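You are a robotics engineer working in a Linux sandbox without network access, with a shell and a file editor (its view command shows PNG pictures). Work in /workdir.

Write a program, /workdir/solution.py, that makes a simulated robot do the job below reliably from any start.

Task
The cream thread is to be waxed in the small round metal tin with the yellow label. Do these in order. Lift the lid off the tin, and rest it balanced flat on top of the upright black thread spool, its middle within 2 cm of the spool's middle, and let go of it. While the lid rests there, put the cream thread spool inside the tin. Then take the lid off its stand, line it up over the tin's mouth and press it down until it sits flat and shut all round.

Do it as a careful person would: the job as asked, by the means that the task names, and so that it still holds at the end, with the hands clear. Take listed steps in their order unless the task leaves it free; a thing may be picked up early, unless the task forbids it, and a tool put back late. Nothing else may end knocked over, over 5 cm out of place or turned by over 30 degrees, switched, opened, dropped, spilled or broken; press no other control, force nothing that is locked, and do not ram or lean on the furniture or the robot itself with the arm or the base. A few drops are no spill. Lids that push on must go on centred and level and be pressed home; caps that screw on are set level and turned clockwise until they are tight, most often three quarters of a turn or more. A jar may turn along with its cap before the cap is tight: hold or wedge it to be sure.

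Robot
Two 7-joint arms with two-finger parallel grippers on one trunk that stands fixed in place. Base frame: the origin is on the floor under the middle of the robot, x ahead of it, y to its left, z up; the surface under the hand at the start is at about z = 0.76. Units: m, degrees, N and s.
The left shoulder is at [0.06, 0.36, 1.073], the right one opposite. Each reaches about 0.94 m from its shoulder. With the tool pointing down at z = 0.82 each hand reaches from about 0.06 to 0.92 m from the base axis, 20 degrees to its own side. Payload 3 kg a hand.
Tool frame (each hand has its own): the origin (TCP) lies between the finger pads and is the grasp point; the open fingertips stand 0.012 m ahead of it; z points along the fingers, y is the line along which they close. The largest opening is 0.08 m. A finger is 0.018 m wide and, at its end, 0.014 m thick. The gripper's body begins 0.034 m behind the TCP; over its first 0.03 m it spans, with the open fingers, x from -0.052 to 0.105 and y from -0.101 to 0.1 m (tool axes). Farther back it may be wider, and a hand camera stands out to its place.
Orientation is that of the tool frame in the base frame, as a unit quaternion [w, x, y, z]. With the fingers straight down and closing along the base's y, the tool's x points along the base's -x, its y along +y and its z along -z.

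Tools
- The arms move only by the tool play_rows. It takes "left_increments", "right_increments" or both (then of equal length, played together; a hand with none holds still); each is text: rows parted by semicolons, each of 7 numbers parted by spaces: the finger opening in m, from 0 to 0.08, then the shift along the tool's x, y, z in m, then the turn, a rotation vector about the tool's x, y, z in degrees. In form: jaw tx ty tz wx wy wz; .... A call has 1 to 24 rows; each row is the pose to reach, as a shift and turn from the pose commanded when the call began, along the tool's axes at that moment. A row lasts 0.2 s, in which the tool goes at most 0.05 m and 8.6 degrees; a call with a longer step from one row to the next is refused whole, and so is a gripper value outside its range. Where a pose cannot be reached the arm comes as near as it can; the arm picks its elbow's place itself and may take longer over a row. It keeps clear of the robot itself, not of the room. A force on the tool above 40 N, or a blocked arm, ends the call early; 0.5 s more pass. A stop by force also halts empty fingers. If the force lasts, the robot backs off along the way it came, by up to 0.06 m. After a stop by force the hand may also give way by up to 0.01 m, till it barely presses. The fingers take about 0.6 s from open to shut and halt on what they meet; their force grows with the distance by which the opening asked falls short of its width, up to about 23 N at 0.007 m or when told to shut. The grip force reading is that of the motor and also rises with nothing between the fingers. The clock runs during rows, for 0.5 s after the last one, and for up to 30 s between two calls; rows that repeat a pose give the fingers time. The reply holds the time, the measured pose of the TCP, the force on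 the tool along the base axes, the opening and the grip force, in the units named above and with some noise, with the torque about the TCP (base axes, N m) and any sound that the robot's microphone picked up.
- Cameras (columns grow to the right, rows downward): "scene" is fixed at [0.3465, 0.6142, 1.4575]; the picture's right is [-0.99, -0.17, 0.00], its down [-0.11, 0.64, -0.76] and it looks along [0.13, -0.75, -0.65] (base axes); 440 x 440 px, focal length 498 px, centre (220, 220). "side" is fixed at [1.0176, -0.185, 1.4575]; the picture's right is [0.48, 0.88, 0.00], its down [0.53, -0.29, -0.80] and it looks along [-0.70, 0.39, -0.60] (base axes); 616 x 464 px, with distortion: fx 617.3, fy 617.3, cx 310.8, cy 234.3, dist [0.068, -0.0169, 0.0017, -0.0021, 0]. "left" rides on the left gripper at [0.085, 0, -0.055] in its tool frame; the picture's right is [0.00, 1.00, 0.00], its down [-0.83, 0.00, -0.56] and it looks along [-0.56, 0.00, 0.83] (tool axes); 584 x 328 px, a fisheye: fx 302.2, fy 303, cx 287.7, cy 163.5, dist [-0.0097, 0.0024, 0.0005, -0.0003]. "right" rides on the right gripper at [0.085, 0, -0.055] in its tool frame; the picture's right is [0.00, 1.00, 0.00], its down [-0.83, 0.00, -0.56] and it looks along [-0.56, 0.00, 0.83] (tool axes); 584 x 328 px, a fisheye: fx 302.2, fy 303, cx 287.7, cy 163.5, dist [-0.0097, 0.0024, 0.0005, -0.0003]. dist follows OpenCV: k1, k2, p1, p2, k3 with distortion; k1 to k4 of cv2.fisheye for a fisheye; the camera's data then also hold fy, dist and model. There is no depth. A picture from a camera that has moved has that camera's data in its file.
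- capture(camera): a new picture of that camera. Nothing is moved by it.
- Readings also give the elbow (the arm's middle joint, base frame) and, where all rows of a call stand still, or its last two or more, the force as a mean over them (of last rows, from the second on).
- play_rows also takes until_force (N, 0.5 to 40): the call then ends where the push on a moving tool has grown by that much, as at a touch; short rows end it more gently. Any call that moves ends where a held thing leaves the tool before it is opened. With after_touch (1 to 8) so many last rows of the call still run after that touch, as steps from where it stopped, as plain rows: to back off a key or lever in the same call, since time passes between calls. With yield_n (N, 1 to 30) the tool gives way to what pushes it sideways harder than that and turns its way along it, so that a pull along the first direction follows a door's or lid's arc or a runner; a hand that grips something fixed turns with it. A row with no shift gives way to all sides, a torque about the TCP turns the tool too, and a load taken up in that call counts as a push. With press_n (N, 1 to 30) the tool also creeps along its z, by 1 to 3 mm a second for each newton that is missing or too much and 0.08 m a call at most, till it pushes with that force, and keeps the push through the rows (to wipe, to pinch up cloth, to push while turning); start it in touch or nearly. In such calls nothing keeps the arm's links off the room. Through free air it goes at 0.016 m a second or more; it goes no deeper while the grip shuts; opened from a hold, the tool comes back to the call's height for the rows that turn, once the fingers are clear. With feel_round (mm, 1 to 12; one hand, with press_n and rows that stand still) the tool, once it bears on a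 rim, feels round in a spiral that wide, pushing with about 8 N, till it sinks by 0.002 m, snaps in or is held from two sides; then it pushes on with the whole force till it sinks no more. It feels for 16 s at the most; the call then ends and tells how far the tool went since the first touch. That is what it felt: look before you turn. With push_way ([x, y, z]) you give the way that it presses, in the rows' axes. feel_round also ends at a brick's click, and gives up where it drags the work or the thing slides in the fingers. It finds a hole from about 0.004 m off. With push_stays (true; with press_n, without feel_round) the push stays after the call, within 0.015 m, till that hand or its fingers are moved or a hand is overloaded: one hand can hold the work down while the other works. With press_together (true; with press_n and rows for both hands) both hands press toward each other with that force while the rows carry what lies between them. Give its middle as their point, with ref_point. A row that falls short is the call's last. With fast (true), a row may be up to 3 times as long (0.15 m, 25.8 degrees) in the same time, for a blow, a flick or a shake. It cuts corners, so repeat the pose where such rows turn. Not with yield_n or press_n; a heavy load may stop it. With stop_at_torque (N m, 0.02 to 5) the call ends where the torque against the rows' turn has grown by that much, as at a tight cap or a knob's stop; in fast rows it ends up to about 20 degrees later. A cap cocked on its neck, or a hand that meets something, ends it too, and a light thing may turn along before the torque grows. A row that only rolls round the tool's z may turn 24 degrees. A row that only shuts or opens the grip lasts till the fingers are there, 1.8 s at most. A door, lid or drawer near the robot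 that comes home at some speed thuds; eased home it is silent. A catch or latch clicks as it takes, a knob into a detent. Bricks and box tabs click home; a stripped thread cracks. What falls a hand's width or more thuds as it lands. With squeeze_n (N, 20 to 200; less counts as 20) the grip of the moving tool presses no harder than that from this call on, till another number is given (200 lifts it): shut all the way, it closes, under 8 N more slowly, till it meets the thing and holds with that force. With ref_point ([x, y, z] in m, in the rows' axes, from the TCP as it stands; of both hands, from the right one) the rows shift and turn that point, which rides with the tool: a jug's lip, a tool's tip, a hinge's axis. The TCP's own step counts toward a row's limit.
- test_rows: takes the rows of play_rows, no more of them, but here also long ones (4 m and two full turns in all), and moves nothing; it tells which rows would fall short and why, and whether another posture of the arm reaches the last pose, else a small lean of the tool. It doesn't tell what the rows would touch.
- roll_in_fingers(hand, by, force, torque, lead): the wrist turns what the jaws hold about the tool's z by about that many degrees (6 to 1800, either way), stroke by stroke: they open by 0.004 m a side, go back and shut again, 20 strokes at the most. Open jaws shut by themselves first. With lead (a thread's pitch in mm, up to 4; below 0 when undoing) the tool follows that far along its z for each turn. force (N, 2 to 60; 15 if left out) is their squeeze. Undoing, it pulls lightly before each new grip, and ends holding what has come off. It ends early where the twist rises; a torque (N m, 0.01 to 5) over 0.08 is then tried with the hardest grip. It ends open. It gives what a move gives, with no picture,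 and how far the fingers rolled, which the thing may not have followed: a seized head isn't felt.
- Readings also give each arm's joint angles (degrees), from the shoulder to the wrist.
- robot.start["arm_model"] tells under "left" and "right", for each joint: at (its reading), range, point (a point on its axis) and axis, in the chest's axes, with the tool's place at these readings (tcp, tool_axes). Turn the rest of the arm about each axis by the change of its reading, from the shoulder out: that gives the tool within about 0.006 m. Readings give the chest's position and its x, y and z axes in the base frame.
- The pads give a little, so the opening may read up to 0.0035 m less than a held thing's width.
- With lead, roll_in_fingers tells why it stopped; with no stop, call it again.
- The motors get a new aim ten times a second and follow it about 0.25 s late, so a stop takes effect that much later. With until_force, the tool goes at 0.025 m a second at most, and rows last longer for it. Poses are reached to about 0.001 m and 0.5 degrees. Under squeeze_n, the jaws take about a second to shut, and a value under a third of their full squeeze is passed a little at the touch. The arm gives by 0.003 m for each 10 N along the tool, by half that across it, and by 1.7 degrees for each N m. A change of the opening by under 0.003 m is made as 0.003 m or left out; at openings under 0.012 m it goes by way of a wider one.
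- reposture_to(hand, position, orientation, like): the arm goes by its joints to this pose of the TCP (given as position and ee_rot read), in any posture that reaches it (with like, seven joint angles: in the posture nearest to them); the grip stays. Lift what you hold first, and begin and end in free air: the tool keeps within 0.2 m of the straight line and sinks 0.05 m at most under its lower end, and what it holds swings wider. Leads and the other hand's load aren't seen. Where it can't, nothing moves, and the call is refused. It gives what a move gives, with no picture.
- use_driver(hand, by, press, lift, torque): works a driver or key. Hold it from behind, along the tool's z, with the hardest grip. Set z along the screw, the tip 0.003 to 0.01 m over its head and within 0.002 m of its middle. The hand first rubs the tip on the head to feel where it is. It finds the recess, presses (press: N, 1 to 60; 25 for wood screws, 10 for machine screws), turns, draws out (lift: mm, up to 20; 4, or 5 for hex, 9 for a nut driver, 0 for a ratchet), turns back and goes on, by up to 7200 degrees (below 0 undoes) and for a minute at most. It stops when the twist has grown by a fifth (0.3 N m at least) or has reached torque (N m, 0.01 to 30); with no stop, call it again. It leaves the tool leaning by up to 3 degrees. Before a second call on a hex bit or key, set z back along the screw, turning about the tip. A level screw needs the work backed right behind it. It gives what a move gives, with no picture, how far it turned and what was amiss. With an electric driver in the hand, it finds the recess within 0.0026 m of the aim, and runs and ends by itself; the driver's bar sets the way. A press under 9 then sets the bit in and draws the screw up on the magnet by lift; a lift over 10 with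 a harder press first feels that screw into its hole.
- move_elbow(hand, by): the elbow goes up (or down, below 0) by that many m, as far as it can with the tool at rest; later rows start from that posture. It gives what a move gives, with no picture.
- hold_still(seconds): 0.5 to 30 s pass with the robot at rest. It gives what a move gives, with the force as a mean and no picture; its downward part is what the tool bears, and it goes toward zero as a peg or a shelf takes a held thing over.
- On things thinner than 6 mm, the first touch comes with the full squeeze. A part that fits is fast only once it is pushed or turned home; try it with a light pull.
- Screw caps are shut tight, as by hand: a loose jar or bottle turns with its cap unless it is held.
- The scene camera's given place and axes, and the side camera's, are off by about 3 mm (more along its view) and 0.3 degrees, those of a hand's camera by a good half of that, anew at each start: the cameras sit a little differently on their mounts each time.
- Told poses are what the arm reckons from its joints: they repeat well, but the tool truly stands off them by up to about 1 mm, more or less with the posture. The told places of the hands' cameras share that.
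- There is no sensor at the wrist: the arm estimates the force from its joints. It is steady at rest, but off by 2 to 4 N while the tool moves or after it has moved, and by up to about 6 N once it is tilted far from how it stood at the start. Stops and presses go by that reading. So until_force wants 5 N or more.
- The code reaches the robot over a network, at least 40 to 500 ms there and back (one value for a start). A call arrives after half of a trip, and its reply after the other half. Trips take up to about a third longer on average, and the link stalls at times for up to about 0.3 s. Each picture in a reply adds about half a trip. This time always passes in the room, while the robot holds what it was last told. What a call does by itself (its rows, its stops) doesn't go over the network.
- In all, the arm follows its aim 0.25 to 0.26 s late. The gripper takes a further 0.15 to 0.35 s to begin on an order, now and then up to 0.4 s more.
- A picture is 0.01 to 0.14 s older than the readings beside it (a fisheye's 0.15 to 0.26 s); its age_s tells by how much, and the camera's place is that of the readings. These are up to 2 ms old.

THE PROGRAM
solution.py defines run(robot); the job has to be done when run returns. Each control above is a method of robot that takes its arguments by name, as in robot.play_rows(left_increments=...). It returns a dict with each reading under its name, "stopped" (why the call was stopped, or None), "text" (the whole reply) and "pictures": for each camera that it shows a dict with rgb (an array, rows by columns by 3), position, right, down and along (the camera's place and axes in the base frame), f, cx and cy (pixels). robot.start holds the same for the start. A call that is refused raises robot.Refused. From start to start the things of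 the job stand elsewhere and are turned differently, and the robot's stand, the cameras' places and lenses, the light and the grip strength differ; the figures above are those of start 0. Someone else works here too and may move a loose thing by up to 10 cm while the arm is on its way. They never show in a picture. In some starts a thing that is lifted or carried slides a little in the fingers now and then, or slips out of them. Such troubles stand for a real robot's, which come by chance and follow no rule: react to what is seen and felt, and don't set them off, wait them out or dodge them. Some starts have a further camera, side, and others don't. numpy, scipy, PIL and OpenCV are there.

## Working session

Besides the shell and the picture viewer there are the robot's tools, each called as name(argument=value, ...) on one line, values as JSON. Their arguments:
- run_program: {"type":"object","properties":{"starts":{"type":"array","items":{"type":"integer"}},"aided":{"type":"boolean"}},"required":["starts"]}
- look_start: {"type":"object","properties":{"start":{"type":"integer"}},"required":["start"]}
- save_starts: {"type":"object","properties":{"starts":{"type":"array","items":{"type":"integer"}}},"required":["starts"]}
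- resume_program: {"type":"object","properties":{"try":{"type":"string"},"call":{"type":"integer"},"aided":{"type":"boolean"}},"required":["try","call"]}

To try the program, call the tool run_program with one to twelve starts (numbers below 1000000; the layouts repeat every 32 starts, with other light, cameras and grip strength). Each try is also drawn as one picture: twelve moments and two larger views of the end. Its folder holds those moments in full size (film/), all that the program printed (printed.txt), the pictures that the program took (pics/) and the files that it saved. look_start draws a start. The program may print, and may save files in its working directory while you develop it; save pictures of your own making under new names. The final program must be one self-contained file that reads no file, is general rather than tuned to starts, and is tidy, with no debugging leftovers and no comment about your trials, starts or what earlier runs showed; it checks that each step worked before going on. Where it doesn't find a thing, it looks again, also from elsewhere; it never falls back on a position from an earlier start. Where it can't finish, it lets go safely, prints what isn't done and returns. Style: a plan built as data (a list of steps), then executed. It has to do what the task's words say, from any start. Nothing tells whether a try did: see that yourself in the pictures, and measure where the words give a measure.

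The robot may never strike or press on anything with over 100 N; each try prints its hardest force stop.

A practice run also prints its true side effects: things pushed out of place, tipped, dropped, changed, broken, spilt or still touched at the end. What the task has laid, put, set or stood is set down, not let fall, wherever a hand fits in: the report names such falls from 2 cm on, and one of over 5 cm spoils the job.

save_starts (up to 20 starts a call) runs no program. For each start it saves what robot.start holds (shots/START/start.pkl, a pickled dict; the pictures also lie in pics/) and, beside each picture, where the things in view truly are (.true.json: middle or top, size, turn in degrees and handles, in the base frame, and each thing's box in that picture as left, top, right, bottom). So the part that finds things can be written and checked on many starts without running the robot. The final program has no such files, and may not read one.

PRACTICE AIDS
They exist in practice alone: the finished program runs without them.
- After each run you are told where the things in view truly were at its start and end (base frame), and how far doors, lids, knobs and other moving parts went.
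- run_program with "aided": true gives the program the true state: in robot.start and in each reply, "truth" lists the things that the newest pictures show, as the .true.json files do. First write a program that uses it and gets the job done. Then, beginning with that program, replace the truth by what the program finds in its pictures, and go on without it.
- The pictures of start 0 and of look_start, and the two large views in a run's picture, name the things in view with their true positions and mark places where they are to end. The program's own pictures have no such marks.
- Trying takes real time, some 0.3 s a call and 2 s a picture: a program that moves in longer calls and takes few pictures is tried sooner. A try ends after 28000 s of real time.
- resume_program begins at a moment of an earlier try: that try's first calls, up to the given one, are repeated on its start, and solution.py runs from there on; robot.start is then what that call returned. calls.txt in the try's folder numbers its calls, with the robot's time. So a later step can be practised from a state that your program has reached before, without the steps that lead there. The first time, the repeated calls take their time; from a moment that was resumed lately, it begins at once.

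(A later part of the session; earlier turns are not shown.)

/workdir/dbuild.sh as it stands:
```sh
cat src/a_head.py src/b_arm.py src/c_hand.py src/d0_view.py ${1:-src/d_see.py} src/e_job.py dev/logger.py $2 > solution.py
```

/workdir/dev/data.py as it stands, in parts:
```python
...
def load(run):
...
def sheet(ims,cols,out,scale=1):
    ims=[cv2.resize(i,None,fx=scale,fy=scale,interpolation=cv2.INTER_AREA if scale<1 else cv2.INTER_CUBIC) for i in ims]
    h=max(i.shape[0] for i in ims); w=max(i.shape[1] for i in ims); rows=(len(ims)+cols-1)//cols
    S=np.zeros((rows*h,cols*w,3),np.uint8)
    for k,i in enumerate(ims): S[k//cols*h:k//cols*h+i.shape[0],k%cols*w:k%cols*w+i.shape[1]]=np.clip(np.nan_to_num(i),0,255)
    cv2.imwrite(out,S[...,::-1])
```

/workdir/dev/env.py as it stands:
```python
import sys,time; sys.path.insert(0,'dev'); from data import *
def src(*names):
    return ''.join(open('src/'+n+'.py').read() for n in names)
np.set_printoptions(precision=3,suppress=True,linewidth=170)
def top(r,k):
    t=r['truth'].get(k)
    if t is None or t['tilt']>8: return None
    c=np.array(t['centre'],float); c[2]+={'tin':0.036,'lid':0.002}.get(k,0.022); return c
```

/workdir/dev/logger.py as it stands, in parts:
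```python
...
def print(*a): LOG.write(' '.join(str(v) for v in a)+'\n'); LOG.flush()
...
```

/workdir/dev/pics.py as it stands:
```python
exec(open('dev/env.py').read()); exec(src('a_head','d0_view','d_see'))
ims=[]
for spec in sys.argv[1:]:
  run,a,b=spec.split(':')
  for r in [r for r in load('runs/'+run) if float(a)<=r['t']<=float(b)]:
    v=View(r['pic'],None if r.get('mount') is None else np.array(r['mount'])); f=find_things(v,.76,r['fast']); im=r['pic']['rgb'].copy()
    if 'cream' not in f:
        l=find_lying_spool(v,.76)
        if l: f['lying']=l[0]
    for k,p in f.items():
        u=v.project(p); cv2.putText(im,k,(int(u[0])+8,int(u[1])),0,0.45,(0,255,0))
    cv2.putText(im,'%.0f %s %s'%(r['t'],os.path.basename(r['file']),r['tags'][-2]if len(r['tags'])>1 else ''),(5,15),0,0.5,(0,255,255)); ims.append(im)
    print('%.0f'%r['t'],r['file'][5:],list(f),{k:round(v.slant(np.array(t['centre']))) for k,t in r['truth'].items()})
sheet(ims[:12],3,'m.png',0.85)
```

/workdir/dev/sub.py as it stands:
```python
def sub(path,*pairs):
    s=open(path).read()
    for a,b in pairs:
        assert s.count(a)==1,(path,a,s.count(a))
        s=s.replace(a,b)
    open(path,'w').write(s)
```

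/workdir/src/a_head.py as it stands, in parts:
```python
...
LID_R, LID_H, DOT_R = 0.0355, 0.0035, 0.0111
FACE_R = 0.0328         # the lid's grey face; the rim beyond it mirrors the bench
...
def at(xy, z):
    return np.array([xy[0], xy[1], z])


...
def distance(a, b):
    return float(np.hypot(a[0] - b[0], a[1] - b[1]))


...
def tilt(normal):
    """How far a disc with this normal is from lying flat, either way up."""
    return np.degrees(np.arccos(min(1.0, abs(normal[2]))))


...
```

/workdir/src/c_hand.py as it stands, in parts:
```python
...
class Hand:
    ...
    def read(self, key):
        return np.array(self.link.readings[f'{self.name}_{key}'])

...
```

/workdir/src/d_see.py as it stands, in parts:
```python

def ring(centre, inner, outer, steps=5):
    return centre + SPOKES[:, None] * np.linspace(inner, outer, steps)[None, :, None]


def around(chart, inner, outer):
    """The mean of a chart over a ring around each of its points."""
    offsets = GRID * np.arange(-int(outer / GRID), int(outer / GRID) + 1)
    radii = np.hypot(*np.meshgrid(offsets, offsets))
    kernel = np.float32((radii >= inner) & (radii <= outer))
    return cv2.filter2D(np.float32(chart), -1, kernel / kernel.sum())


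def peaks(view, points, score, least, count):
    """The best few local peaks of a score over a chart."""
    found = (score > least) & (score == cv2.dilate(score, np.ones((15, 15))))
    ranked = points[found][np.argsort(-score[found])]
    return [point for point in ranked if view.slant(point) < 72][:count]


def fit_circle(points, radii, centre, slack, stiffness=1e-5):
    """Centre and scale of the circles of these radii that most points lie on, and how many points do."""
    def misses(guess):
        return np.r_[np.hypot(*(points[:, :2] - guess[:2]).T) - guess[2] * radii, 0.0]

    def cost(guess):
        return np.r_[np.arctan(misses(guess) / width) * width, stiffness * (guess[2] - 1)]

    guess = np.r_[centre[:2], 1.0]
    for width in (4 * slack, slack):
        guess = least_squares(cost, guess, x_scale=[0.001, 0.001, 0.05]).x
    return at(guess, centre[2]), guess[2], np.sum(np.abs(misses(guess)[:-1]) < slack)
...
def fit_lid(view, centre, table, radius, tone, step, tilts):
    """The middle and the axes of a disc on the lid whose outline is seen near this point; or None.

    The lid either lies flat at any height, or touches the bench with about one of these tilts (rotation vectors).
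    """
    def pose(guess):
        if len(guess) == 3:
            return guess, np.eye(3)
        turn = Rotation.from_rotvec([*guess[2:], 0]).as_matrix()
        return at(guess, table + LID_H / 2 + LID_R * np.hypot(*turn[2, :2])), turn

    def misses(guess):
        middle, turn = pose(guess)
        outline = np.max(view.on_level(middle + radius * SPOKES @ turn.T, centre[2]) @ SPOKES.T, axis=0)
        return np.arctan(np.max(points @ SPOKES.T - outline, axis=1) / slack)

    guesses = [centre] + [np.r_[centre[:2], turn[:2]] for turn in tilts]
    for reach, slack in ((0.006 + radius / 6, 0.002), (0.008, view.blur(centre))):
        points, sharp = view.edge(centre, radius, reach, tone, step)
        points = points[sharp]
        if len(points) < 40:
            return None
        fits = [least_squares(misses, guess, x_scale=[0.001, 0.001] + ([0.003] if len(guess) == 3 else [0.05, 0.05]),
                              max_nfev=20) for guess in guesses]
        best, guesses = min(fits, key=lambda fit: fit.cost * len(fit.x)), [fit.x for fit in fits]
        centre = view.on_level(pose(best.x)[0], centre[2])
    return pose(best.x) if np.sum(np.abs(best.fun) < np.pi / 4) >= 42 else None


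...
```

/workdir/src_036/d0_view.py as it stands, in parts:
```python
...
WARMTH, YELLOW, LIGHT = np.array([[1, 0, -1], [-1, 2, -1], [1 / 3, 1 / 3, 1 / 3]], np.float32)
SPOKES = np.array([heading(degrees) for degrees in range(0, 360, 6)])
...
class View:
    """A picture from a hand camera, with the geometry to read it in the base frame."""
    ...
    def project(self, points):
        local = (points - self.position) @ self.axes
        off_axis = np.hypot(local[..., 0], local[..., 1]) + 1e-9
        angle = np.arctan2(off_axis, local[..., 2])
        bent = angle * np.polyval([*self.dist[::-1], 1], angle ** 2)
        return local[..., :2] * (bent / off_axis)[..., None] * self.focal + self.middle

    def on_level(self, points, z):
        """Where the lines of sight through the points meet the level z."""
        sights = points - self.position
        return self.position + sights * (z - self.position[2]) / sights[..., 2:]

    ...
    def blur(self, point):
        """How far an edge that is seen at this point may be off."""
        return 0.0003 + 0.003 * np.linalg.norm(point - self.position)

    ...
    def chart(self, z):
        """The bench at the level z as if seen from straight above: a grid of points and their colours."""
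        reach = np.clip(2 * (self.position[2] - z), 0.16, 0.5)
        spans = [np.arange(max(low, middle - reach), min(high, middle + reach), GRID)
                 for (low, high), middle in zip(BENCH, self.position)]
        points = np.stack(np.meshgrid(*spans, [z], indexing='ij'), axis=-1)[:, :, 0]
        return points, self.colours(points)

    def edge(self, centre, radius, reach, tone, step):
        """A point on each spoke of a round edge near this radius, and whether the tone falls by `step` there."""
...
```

```bash
cd /workdir && sed -n '/DROPPED/,$p' runs/038_start7/log.txt; python dev/pics.py 038_start7:265:395 | cut -c1-120; cat dev/evalfallen.py
```

```text
DROPPED [([0.353, 0.212, 0.762], 180)]
lay the lid on the tin: the lid has slipped out of the fingers
    look_for (('lid', 'tin', 'black'), [])
    reach ('left', [((165, 14), 54)], 't=272')
    reach ('right', [((0, 0), 10)], 't=272')
    sight l lid [0.3552 0.2115 0.7635] err [ 2.2 -0.5]
lay the lid on the tin: the lid is no longer where it was
    look_for (('lid', 'tin', 'black'), [])
    reach ('left', [((180, 14), 60)], 't=310')
    reach ('right', [((0, 0), 10)], 't=310')
    sight l lid [0.3561 0.2121 0.7635] err [3.1 0.1]
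lay the lid on the tin: the lid is no longer where it was
    look_for (('lid', 'tin', 'black'), [])
    reach ('left', [((165, 14), 66)], 't=344')
    reach ('right', [((0, 0), 10)], 't=344')
    sight l lid [0.3552 0.2117 0.7635] err [ 2.2 -0.3]
lay the lid on the tin: the lid is no longer where it was
    look_for (('lid', 'tin', 'black'), [])
    reach ('left', [((165, 25), 63)], 't=379')
    reach ('right', [((0, 0), 10)], 't=379')
    sight l lid [0.3578 0.2106 0.7635] err [ 4.8 -1.4]
    sight l lid [0.3544 0.2111 0.7635] err [ 1.4 -0.9]
    touch 0.7604
    set_jaw ((0.0,), 0.0687, ['pop'])
    set_jaw ((0.0,), 0.0092, ['pop'])
lay the lid on the tin: the lid is not in the grip of the other hand
    STOP stopped in row 4 (right hand): the held thing left the tool; the commanded pose is now the
    touch None
    set_jaw ((0.032,), 0.0317, ['pop'])
    look_for (('lid', 'tin', 'black'), [])
    reach ('left', [((120, 25), 52)], 't=464')
    reach ('right', [((0, 0), 10)], 't=464')
lay the lid on the tin: the lid is no longer where it was
not done: lay the lid on the tin; press the lid shut; take the hands away
267 038_start7/pics/212_right.png ['brown', 'black', 'tin'] {'tin': 48, 'lid': 12, 'black': 23, 'cream': 47, 'brown': 24
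272 038_start7/pics/216_right.png ['black', 'brown', 'tin'] {'tin': 54, 'lid': 31, 'black': 40, 'cream': 53, 'brown': 36
285 038_start7/pics/222_left.png ['brown', 'black'] {'tin': 53, 'lid': 36, 'black': 25, 'cream': 52, 'brown': 46}
289 038_start7/pics/225_left.png ['brown'] {'tin': 68, 'lid': 38, 'black': 23, 'cream': 66, 'brown': 55}
292 038_start7/pics/229_left.png ['brown'] {'tin': 63, 'lid': 35, 'black': 16, 'cream': 61, 'brown': 52}
296 038_start7/pics/233_left.png ['brown'] {'tin': 66, 'lid': 35, 'black': 26, 'cream': 64, 'brown': 49}
305 038_start7/pics/239_left.png ['brown'] {'tin': 47, 'lid': 22, 'black': 11, 'cream': 46, 'brown': 33}
310 038_start7/pics/244_left.png ['brown', 'black', 'tin'] {'tin': 48, 'lid': 40, 'black': 32, 'cream': 47, 'brown': 47}
319 038_start7/pics/248_left.png ['brown', 'black'] {'tin': 57, 'lid': 36, 'black': 30, 'cream': 56, 'brown': 44}
323 038_start7/pics/251_left.png ['brown', 'black'] {'tin': 70, 'lid': 39, 'black': 32, 'cream': 69, 'brown': 52}
326 038_start7/pics/255_left.png ['brown'] {'tin': 65, 'lid': 36, 'black': 23, 'cream': 64, 'brown': 50}
331 038_start7/pics/259_left.png ['brown'] {'tin': 68, 'lid': 35, 'black': 33, 'cream': 67, 'brown': 46}
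340 038_start7/pics/265_left.png ['brown'] {'tin': 50, 'lid': 22, 'black': 16, 'cream': 49, 'brown': 31}
344 038_start7/pics/270_left.png ['brown', 'black', 'tin'] {'tin': 53, 'lid': 40, 'black': 34, 'cream': 52, 'brown': 45}
354 038_start7/pics/274_left.png ['brown', 'black'] {'tin': 53, 'lid': 36, 'black': 26, 'cream': 52, 'brown': 47}
358 038_start7/pics/277_left.png ['brown'] {'tin': 68, 'lid': 38, 'black': 24, 'cream': 67, 'brown': 55}
361 038_start7/pics/280_left.png ['brown'] {'tin': 63, 'lid': 35, 'black': 16, 'cream': 61, 'brown': 52}
365 038_start7/pics/285_left.png ['brown'] {'tin': 66, 'lid': 35, 'black': 26, 'cream': 65, 'brown': 49}
374 038_start7/pics/291_left.png ['brown'] {'tin': 47, 'lid': 22, 'black': 11, 'cream': 46, 'brown': 33}
379 038_start7/pics/295_left.png ['brown', 'black', 'tin'] {'tin': 48, 'lid': 39, 'black': 32, 'cream': 46, 'brown': 47}
385 038_start7/pics/300_left.png ['brown', 'black'] {'tin': 57, 'lid': 47, 'black': 39, 'cream': 55, 'brown': 56}
389 038_start7/pics/303_left.png [] {'tin': 72, 'lid': 42, 'black': 27, 'cream': 70, 'brown': 59}
392 038_start7/pics/306_left.png ['brown'] {'tin': 66, 'lid': 38, 'black': 18, 'cream': 64, 'brown': 56}
exec(open('dev/env.py').read()); exec(src('a_head','d0_view','d_see'))
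import multiprocessing as mp,pickle
cv2.setNumThreads(1)
def one(run):
    out=[]; last=None
    for k,r in enumerate(load(run)):
        v=View(r['pic'],None if r.get('mount') is None else np.array(r['mount'])); t=r['truth'].get('lid')
        if r['carry'] or (t and t['centre'][2]>.8 and k%3): continue
        if any(np.linalg.norm(v.position-o['cam'])<.01 and o['t']==t for o in out): continue
        sp=[np.array(r['truth'][n]['centre']) for n in ('black','cream','brown') if n in r['truth'] and not ('tin' in r['truth'] and distance(r['truth'][n]['centre'],r['truth']['tin']['centre'])<.03)]
        t0=time.time(); m=next(filter(None,(find_leaning_lid(v,.76,s) for s in sp)),None); kind='D'
        if not m: m=find_fallen_lid(v,.76); kind='F'
        out.append(dict(run=r['run'],file=r['file'],cam=v.position,t=t,m=m,kind=kind,dt=time.time()-t0,dot='lid' in find_things(v,.76,r['fast']),vis=t and bool(v.shows(np.array(t['centre']),True)) and v.slant(np.array(t['centre']))))
    return out
if __name__=='__main__':
    rs=[r if r.startswith('runs') else 'runs/'+r for r in sys.argv[1:]]
    with mp.Pool(os.cpu_count()) as p: res=p.map(one,rs,1)
    for R in res:
        o=[]
        for r in R:
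            t,m=r['t'],r['m']; low=t and t['centre'][2]<.8
            if m and not(low and np.linalg.norm(m[0]-t['centre'])<.03): o.append('BAD(%s %s %s t%.0f dot%d)'%(os.path.basename(r['file']),r['kind'],m[0],tilt(m[1]),r['dot']))
            elif low and r['vis'] and r['vis']<50: o.append('%d@%.0f:'%(t['tilt'],r['vis'])+('d' if r['dot'] else '')+('-' if not m else '%s%.0f/%.0f%s'%(r['kind'],np.degrees(np.arccos(m[1][2])),np.linalg.norm((m[0]-t['centre'])*1000-[0,0,2]),'>%.0f'%bearing(m[1]*m[1][2]) if tilt(m[1])>ASKEW else '')))
        print(R[0]['run'],'%.2fs'%max(r['dt'] for r in R),*o)
```

View /workdir/m.png

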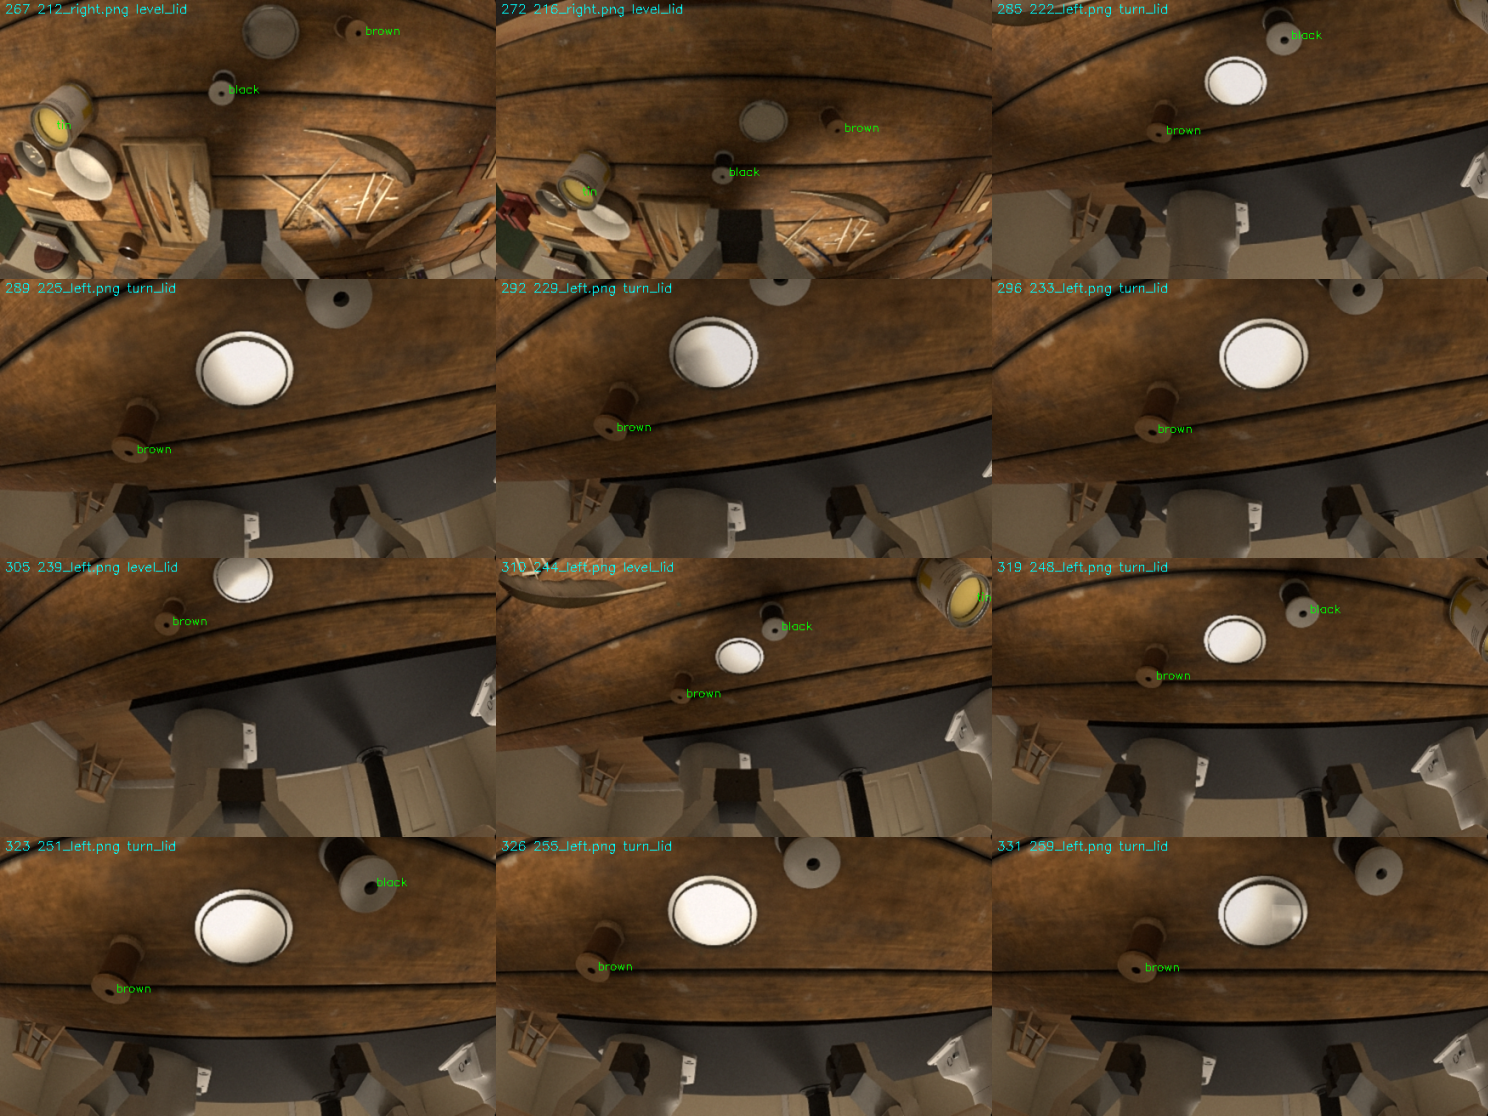

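```bash
cd /workdir && python dev/evalfallen.py 038_start7 038_start0 038_start4 038_start11 038_start42; awk '$1>390 && $1<460' runs/038_start7/trace.txt | cut -c1-170; grep -n "" runs/038_start7/calls.txt | sed -n '305,335p' | cut -c1-200; ls runs/038_start7/film
```

```text
038_start7 0.71s 180@12:F180/1 180@31:F180/2 180@36:F180/2 180@38:- 180@35:- 180@35:- 180@22:F180/1 180@40:F177/4 180@36:F175/3 180@39:- 180@36:- 180@35:- 180@22:F179/2 180@40:F177/4 180@47:F180/5 180@42:- 180@38:F180/2 180@29:- 180@45:F177/5 180@47:F180/2 180@45:- 180@45:-
038_start0 0.43s 180@18:F180/2 180@35:F180/2 180@22:F180/1 180@38:F180/1
038_start4 0.42s 180@13:F180/1 180@33:F180/2 180@21:F180/1 180@37:F180/1 0@16:dF0/1 0@35:dF0/1 0@47:dF0/2 0@40:F0/1
038_start11 0.52s 180@18:F180/1 180@35:F174/2 180@21:F180/1 180@37:F180/1
038_start42 0.31s 180@29:F180/2 180@22:F179/2 180@38:F180/2
391.2 l sight/_sight [0.3519 0.1915 0.8841] miss [-0.4 -0.9  0. ] 0.1 q [  28.   -2.    0.  150.    6.   56. -172.] F [-0.  4.  0.] gap 0.0797 
394.3 l sight/_sight [0.357  0.2108 0.8641] miss [-0.3 -0.3  0.3] 0.1 q [  26.    0.   -1.  151.    5.   53. -174.] F [1. 3. 1.] gap 0.0797 
395.2 l descend/grip_lid [0.353  0.2115 0.8641] miss [ 0.4 -0.5  0.1] 0.1 q [  26.   -0.   -1.  152.    5.   53. -174.] F [1. 4. 0.] gap 0.0797 
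399.2 l descend/grip_lid [0.353  0.2115 0.7867] miss [-0.4 -1.   0.4] 0.2 q [  26.   14.   -0.  151.    7.   40. -176.] F [-0.  4.  1.] gap 0.0797 
401.5 l touch/grip_lid [0.353  0.2115 0.7687] miss [-0.8 -0.7  6.4] 0.0 q [  26.   16.    0.  151.    7.   38. -176.] F [1. 4. 2.] gap 0.0797 STOP
402.8 l touch/grip_lid [0.353  0.2115 0.7687] miss [-0.5 -0.3  6.2] 0.0 q [  25.   16.    0.  151.    7.   38. -176.] F [1. 4. 1.] gap 0.0797 STOP
403.8 l land/grip_lid [0.353  0.2115 0.7794] miss [-0.6 -0.3 -0.6] 0.0 q [  25.   15.    0.  151.    7.   39. -176.] F [ 0.  4. -0.] gap 0.0797 
404.8 l land/grip_lid [0.353  0.2115 0.7754] miss [-0.5 -0.2  0.3] 0.0 q [  25.   16.    0.  151.    7.   38. -176.] F [ 0.  4. -1.] gap 0.0797 
406.9 l set_jaw/grip_lid [0.353  0.2115 0.7754] miss [-0.5 -0.2  0.1] 0.0 q [  25.   16.    0.  151.    7.   38. -176.] F [ 0.  4. -1.] gap 0.0687 
408.3 l pick_up/turn_lid [0.353  0.2115 0.8641] miss [-0.4 -0.2 -0.1] 0.0 q [  25.   -0.    0.  152.    5.   53. -174.] F [ 0.  3. -0.] gap 0.0687 
409.6 l rise/travel [0.353  0.2115 0.95  ] miss [-0.7  0.   0.5] 0.0 q [  24.  -13.    0.  150.    5.   68. -173.] F [1. 3. 1.] gap 0.0687 
417.1 l travel/turn_lid [0.501  0.0129 0.999 ] miss [-0.5  0.3  0.1] 0.3 q [ 18.   2.  12. 141. 121.  48. -15.] F [ 2.  1. -1.] gap 0.0687 
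422.1 r travel/turn_lid [ 0.5    -0.0863  1.    ] miss [ 0.4 -1.   0.1] 0.2 q [  8.  11.   1. 140.  98.  85.  74.] F [-1.  1.  2.] gap 0.0800 
423.1 l turn_lid/lay_lid [0.501  0.0129 0.999 ] miss [-0.3  0.4 -0.1] 0.5 q [ 18.   2.  12. 141. 122.  48. -16.] F [ 2.  2. -1.] gap 0.0687 
427.0 r turn_lid/lay_lid [ 0.5    -0.0063  1.    ] miss [ 0.  -0.9  0.6] 0.2 q [ 14.  13.   7. 135. 107.  78.  74.] F [-1. -1.  4.] gap 0.0800 
431.4 r set_jaw/turn_lid [ 0.5    -0.0063  1.    ] miss [ 1.8 -6.5  0.1] 0.8 q [ 13.  13.   7. 136. 107.  78.  74.] F [ -1. -11.   3.] gap 0.0092 
432.9 r let_go/let_go [ 0.5    -0.0863  1.    ] miss [0.2 9.  0.2] 0.0 q [  8.  11.   3. 139.  99.  84.  75.] F [-1.  2.  4.] gap 0.0000 STOP
447.6 l let_go/let_go [0.353  0.2119 0.7874] miss [-0.4 -0.2  2.3] 0.5 q [ 143.  -26. -125.  150.  -27.   45. -150.] F [-5.  7. 15.] gap 0.0688 
448.8 l touch/let_go [0.353  0.2119 0.7764] miss [ 0.1 -0.2  5.4] 0.0 q [ 144.  -27. -127.  150.  -29.   44. -149.] F [1. 3. 1.] gap 0.0629 STOP
450.1 l touch/let_go [0.353  0.2119 0.7764] miss [-0.4  0.  -0.5] 0.2 q [ 145.  -28. -128.  149.  -31.   44. -148.] F [0. 3. 1.] gap 0.0200 
452.1 l set_jaw/let_go [0.353  0.2119 0.7764] miss [-0.4  0.1 -0.5] 0.2 q [ 145.  -28. -128.  149.  -31.   44. -148.] F [-0.  3.  1.] gap 0.0317 
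454.1 l rise/travel [0.353  0.2119 0.95  ] miss [0.  0.  0.1] 0.2 q [  86.  -26.  -62.  149.  -17.   70. -154.] F [1. 3. 1.] gap 0.0317 
458.1 l travel/look_for [0.353  0.2119 1.    ] miss [-0.5  0.3 -0.2] 0.4 q [  32.  -18.   -8.  146.    2.   76. -170.] F [0. 3. 0.] gap 0.0023 
305:305 474.9 s capture
306:306 476.7 s play_rows
307:307 477.9 s hold_still
308:308 478.3 s capture
309:309 480.1 s play_rows
310:310 481.1 s play_rows
311:311 482.4 s hold_still
312:312 482.7 s capture
313:313 484.6 s play_rows
314:314 490.1 s reposture_to
00_0s.png
01_24s.png
02_48s.png
03_72s.png
04_98s.png
05_126s.png
06_167s.png
07_211s.png
08_259s.png
09_325s.png
10_403s.png
11_490s.png
```

```bash
cd /workdir && cat > /tmp/g.py <<'E'
exec(open('dev/env.py').read()); exec(src('a_head','d0_view','d_see'))
ims=[]
for r in load('runs/038_start7'):
    if not 280<r['t']<490: continue
    t=r['truth']['lid']; c=np.array(t['centre'])
    v=View(r['pic'],None if r.get('mount') is None else np.array(r['mount']))
    points, colours = v.chart(.77)
    grey = np.clip((v.wood - colours) @ WARMTH, 0, 0.7)
    pk=peaks(v, points, around(grey, 0.018, 0.03) - around(grey, 0.037, 0.044), 0.15, 4)
    pk=[p for p in pk if distance(p,c)<.03]
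    out=[]
    for p in pk[:1]:
      for rad,tone,step in ((FACE_R,-WARMTH,.12),(LID_R,-WARMTH,.12),(LID_R,LIGHT,.3)):
        pose=fit_lid(v,p,.76,rad,tone,step,0.25*SPOKES[::15])
        out.append(pose and ((1000*(pose[0]-c)).round(1).tolist(),round(tilt(pose[1][:,2]))))
      pts,sh=v.edge(at(c,.7635),FACE_R,0.008,-WARMTH,.12)
      out.append(np.percentile(np.hypot(*(pts[:,:2]-c[:2]).T)*1000,[10,30,50,70,90]).round(0))
    print('%.0f'%r['t'],len(pk),*out)
E
python /tmp/g.py
```

```text
285 1 ([1.8, -0.3, 0.9], 0) ([-10.5, 3.1, -17.1], 0) None [27. 32. 33. 34. 35.]
289 1 None None None [27. 28. 32. 33. 34.]
292 1 None None None [27. 32. 32. 33. 34.]
296 1 None None None [27. 28. 32. 33. 34.]
305 1 ([0.8, -0.4, 0.3], 0) ([-7.7, 1.9, -22.2], 0) None [26. 31. 32. 32. 33.]
310 1 ([4.0, -0.8, 1.7], 3) ([-19.6, 5.5, -28.6], 0) ([-25.3, 7.1, -36.6], 0) [27. 32. 33. 34. 35.]
319 1 ([3.9, 0.1, 2.7], 5) ([-11.6, 0.2, -17.3], 0) None [28. 32. 33. 34. 35.]
323 1 None None None [27. 28. 32. 33. 34.]
326 1 None None None [27. 31. 32. 34. 34.]
331 1 None None None [27. 31. 32. 33. 34.]
340 1 ([1.0, -0.1, 0.2], 1) ([-7.9, 0.1, -22.0], 0) None [27. 31. 32. 33. 33.]
344 1 ([4.5, 0.5, 1.8], 3) ([-19.8, 0.7, -28.2], 0) ([-26.7, 0.8, -37.7], 0) [27. 32. 33. 34. 36.]
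354 1 ([1.8, -0.2, 0.9], 0) ([-10.8, 3.3, -17.0], 0) None [27. 32. 32. 34. 35.]
358 1 None None None [27. 28. 32. 33. 34.]
361 1 None None ([-10.3, 4.7, -19.2], 0) [27. 28. 32. 33. 34.]
365 1 None None None [27. 28. 32. 33. 34.]
374 1 ([1.0, -0.5, 0.6], 0) ([-7.5, 1.9, -21.6], 0) None [25. 31. 32. 33. 33.]
379 1 ([4.0, -0.7, 1.6], 3) ([-19.1, 5.7, -28.3], 0) ([-24.7, 7.0, -36.1], 0) [27. 32. 33. 34. 36.]
385 1 ([-4.2, 1.1, -7.3], 0) ([-21.9, 5.9, -24.6], 0) ([-25.1, 6.9, -27.9], 0) [27. 27. 32. 34. 35.]
389 1 None None ([-9.5, 2.6, -12.9], 0) [27. 28. 32. 33. 34.]
392 1 ([0.5, -0.5, 0.2], 0) ([-7.5, 3.6, -11.1], 0) None [27. 28. 32. 33. 34.]
459 1 None None None [25. 25. 31. 31. 32.]
464 1 ([4.4, -1.0, 1.5], 3) ([-21.9, 5.5, -26.3], 0) ([-28.6, 6.9, -34.2], 0) [27. 32. 33. 35. 36.]
475 1 ([1.5, -0.6, 0.8], 0) ([-7.5, 14.7, -15.6], 0) None [26. 28. 31. 33. 34.]
478 1 None ([-6.0, 15.6, -17.5], 0) None [27. 29. 31. 33. 34.]
482 1 None ([-9.4, 14.2, -18.0], 0) None [27. 28. 31. 33. 34.]
```

```bash
cd /workdir && cp -r src src_038 && python - <<'E'
exec(open('dev/sub.py').read())
sub('src/d0_view.py',("""    return centre + SPOKES[:, None] * np.linspace(inner, outer, steps)[None, :, None]""","""    return centre + SPOKES[:, None] * np.linspace(inner, outer, steps).T[..., None]""")) if 'def ring' in open('src/d0_view.py').read() else sub('src/d_see.py',("""    return centre + SPOKES[:, None] * np.linspace(inner, outer, steps)[None, :, None]""","""    return centre + SPOKES[:, None] * np.linspace(inner, outer, steps).T[..., None]"""))
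sub('src/d_see.py',("""    def misses(guess):
        middle, turn = pose(guess)
        outline = np.max(view.on_level(middle + radius * SPOKES @ turn.T, centre[2]) @ SPOKES.T, axis=0)
        return np.arctan(np.max(points @ SPOKES.T - outline, axis=1) / slack)

    guesses = [centre] + [np.r_[centre[:2], turn[:2]] for turn in tilts]
    for reach, slack in ((0.006 + radius / 6, 0.002), (0.008, view.blur(centre))):
        points, sharp = view.edge(centre, radius, reach, tone, step)
""","""    def outline(guess):
        middle, turn = pose(guess)
        return np.max(view.on_level(middle + radius * SPOKES @ turn.T, centre[2]) @ SPOKES.T, axis=0)

    def misses(guess):
        return np.arctan(np.max(points @ SPOKES.T - outline(guess), axis=1) / slack)

    guesses, radii = [centre] + [np.r_[centre[:2], turn[:2]] for turn in tilts], radius
    for reach, slack in ((0.006 + radius / 6, 0.002), (0.008, 0.001), (0.003, view.blur(centre))):
        points, sharp = view.edge(centre, radii, reach, tone, step)
"""),("""        centre = view.on_level(pose(best.x)[0], centre[2])
""","""        centre = view.on_level(pose(best.x)[0], centre[2])
        radii = outline(best.x) - SPOKES @ centre
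"""))
E
nproc; time python dev/evalfallen.py $(cd runs; ls -d 037_* 038_* 034_start3[78]) | cut -c1-330
```

```text
2
034_start37 0.39s 180@32:F180/1 180@41:- 180@32:- 180@8:F180/1 180@37:- 180@24:F180/4 180@37:F180/1
034_start38 0.46s 60@15:D57/3>-4 60@35:- 60@42:- 60@36:D56/3>-3 60@49:- 60@9:D59/2>-5
037_start0 0.39s 180@19:F180/2 180@35:F180/3 180@22:F180/1 180@37:F180/1
037_start1 0.33s 180@21:F179/1 180@37:F174/3 180@22:F180/1 180@46:- 180@39:F180/1 180@21:F180/1 180@22:F180/1 180@44:F176/4 180@38:F180/2
037_start11 0.46s 180@17:F180/1 180@35:F180/1 180@35:F180/1 180@47:- 180@47:F180/1 180@32:F180/1 180@22:F180/1 180@37:F180/1 180@47:F180/2 180@48:F178/1
037_start13 0.44s 180@19:- 180@31:F180/1 180@13:F180/1 180@22:F180/1 180@37:F180/1 0@16:dF0/1 0@35:dF0/1 0@21:dF0/1 0@37:dF0/2
037_start14 0.39s 180@24:F180/1 180@39:F176/2 180@22:F180/1 180@37:F180/1
037_start2 0.53s 49@11:D49/2>-92 49@32:D48/2>-93 49@19:dD50/1>-92 49@22:D48/2>-92 49@21:D47/2>-91 49@21:D48/2>-93 49@18:D48/2>-92 49@38:- 49@24:D48/4>-91 49@23:D48/4>-92 49@22:D49/4>-92 49@19:D48/4>-92 49@39:D47/5>-93 49@22:- 49@38:D51/1>-90 49@34:D49/1>-93 49@34:D50/1>-90 49@20:D48/2>-94 49@39:dD49/2>-92 49@23:D49/3>-93 49@22:d
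037_start3 0.26s 180@6:- 180@27:F180/2 180@22:F180/1 180@37:F180/1
037_start5 0.38s 0@31:dF0/1 0@39:dF0/1 0@22:dF0/3 0@46:F0/3 0@40:dF0/3 0@22:dF0/2 0@21:dF0/3 0@43:dF0/3 0@37:dF0/2
037_start6 0.63s 180@30:F180/2 180@44:F180/14 180@20:F180/4 180@20:F180/4 180@19:F180/3 180@47:F180/2 180@41:F180/2 180@23:F180/3 180@22:- 180@45:F180/3 180@39:F180/3 180@36:- 180@36:F180/3 180@22:F180/3 180@40:F180/23 180@22:F180/2 180@21:F180/3 180@21:F180/2 180@19:F180/2 180@38:F180/13 180@24:F180/3 180@38:F180/2 180@34:- 180
037_start7 0.42s 180@25:F180/2 180@22:F180/1 180@37:F180/1 0@45:dF0/3 0@43:dF0/2 0@21:dF0/1 0@37:dF0/1
037_start8 0.40s 69@17:- 69@37:- 69@30:D67/3>-29 69@45:D67/3>-31 69@21:-
037_start9 0.52s 180@16:- 180@29:F180/2 180@22:F180/1 180@37:F180/1
038_start0 0.56s 180@18:F180/2 180@35:F180/2 180@22:F180/1 180@38:F180/1
038_start1 0.31s 42@31:D78/12>5 42@46:- 42@22:D42/1>7 42@37:D45/1>1 0@21:dF0/1 0@22:dF0/1 0@37:dF0/1
038_start11 0.27s 180@18:F180/1 180@35:F176/1 180@21:F180/1 180@37:F180/1
038_start12 0.37s 69@19:D66/3>-93 69@38:D66/3>-95 69@23:D67/2>-92 69@39:D68/2>-92 0@25:dF0/1 0@22:dF0/2 0@46:dF0/2 0@40:dF0/2 0@23:dF0/2 0@22:dF0/2 0@44:dF0/3 0@38:dF0/1 0@21:dF0/1 0@37:dF0/1
038_start2 0.41s 60@14:D58/2>-1 60@35:- 60@22:D62/1>-1 60@46:D48/6>1 60@40:D61/2>-3 60@22:D61/2>0 60@22:D58/2>1 60@44:D59/3>-1 60@38:D61/2>-4 0@24:dF0/1 0@22:dF0/3 0@46:F0/5 0@40:dF0/3 0@23:dF0/3 0@22:dF0/3 0@44:dF0/4 0@38:F0/1
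038_start3 0.33s 0@13:dF0/1 0@32:dF0/1 0@22:dF0/2 0@46:dF0/3 0@40:dF0/2 0@22:dF0/1 0@22:dF0/2 0@44:dF0/2 0@38:dF0/1
038_start4 0.35s 180@13:F180/1 180@33:F180/2 180@21:F180/1 180@37:F180/1 0@16:dF0/1 0@35:dF0/1 0@47:dF0/2 0@40:F0/1
038_start42 0.28s 180@29:F180/2 180@22:F179/2 180@38:F180/2
038_start5 0.36s 43@18:D42/2>-43 43@37:D41/2>-46 43@22:F0/3 43@45:D44/3>-27 43@40:D44/2>-49 43@22:dD44/1>-44 43@21:dD45/3>-43 43@43:D41/3>-42 43@37:D37/4>-47 0@22:dF0/2 0@22:dF0/2 0@45:dF0/2 0@40:dF0/3 0@22:dF0/3 0@43:dF0/1 0@37:dF0/3
038_start6 0.43s 156@30:F155/1>88 156@44:F155/1>90 156@22:F162/4>84 156@46:F164/5>78 156@40:F157/2>87 156@22:F159/2>84 156@22:F159/2>95 156@44:F157/2>89 156@38:F158/2>89 179@21:F180/3 179@22:F180/2 179@40:- 179@22:F180/2 179@22:F180/3 179@38:F180/3 179@22:F180/2 179@44:F180/3 179@38:F180/3
038_start7 0.42s 180@12:F180/1 180@31:F180/2 180@36:F180/2 180@38:- 180@35:- 180@35:- 180@22:F180/1 180@40:F177/4 180@36:F175/3 180@39:- 180@36:- 180@35:F173/3 180@22:F179/2 180@40:F177/4 180@47:F180/5 180@42:- 180@38:F180/2 180@29:- 180@45:F177/5 180@47:F180/2 180@45:F180/2 180@45:F180/2
038_start8 0.36s 61@16:D59/2>-47 61@36:- 61@21:D59/3>-44 61@36:D60/3>-44 0@23:dF0/3 0@22:dF0/2 0@36:dF0/3
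real	2m23.409s
user	4m9.718s
sys	0m9.798s
```

```bash
cd /workdir && cat > /tmp/g.py <<'E'
exec(open('dev/env.py').read()); exec(src('a_head','d0_view','d_see'))
ims=[]
rs=[r for r in load('runs/038_start7') if 286<r['t']<297]+[r for r in load('runs/037_start6') if r['truth'].get('lid',{}).get('tilt',0)>170][:11:2]
for r in rs:
    t=r['truth']['lid']; c=np.array(t['centre'])
    v=View(r['pic'],None if r.get('mount') is None else np.array(r['mount']))
    im=r['pic']['rgb'].copy(); u=v.project(c).astype(int); S=4
    im=cv2.copyMakeBorder(im,80,80,80,80,0)[u[1]:u[1]+160,u[0]:u[0]+160]; im=cv2.resize(im,None,fx=3,fy=3,interpolation=cv2.INTER_CUBIC)
    pts,sh=v.edge(at(c,.7635),FACE_R,0.008,-WARMTH,.12)
    for p in pts[sh]:
        q=(v.project(p)-u+80.5)*3; cv2.circle(im,(int(q[0]),int(q[1])),2,(0,255,0),-1)
    for p in ring(at(c,.7635),LID_R,LID_R,1)[:,0]:
        q=(v.project(p)-u+80.5)*3; cv2.circle(im,(int(q[0]),int(q[1])),1,(255,0,0),-1)
    ims.append(im)
sheet(ims,3,'m.png',1)
E
python /tmp/g.py
```

```text
(no output)
```

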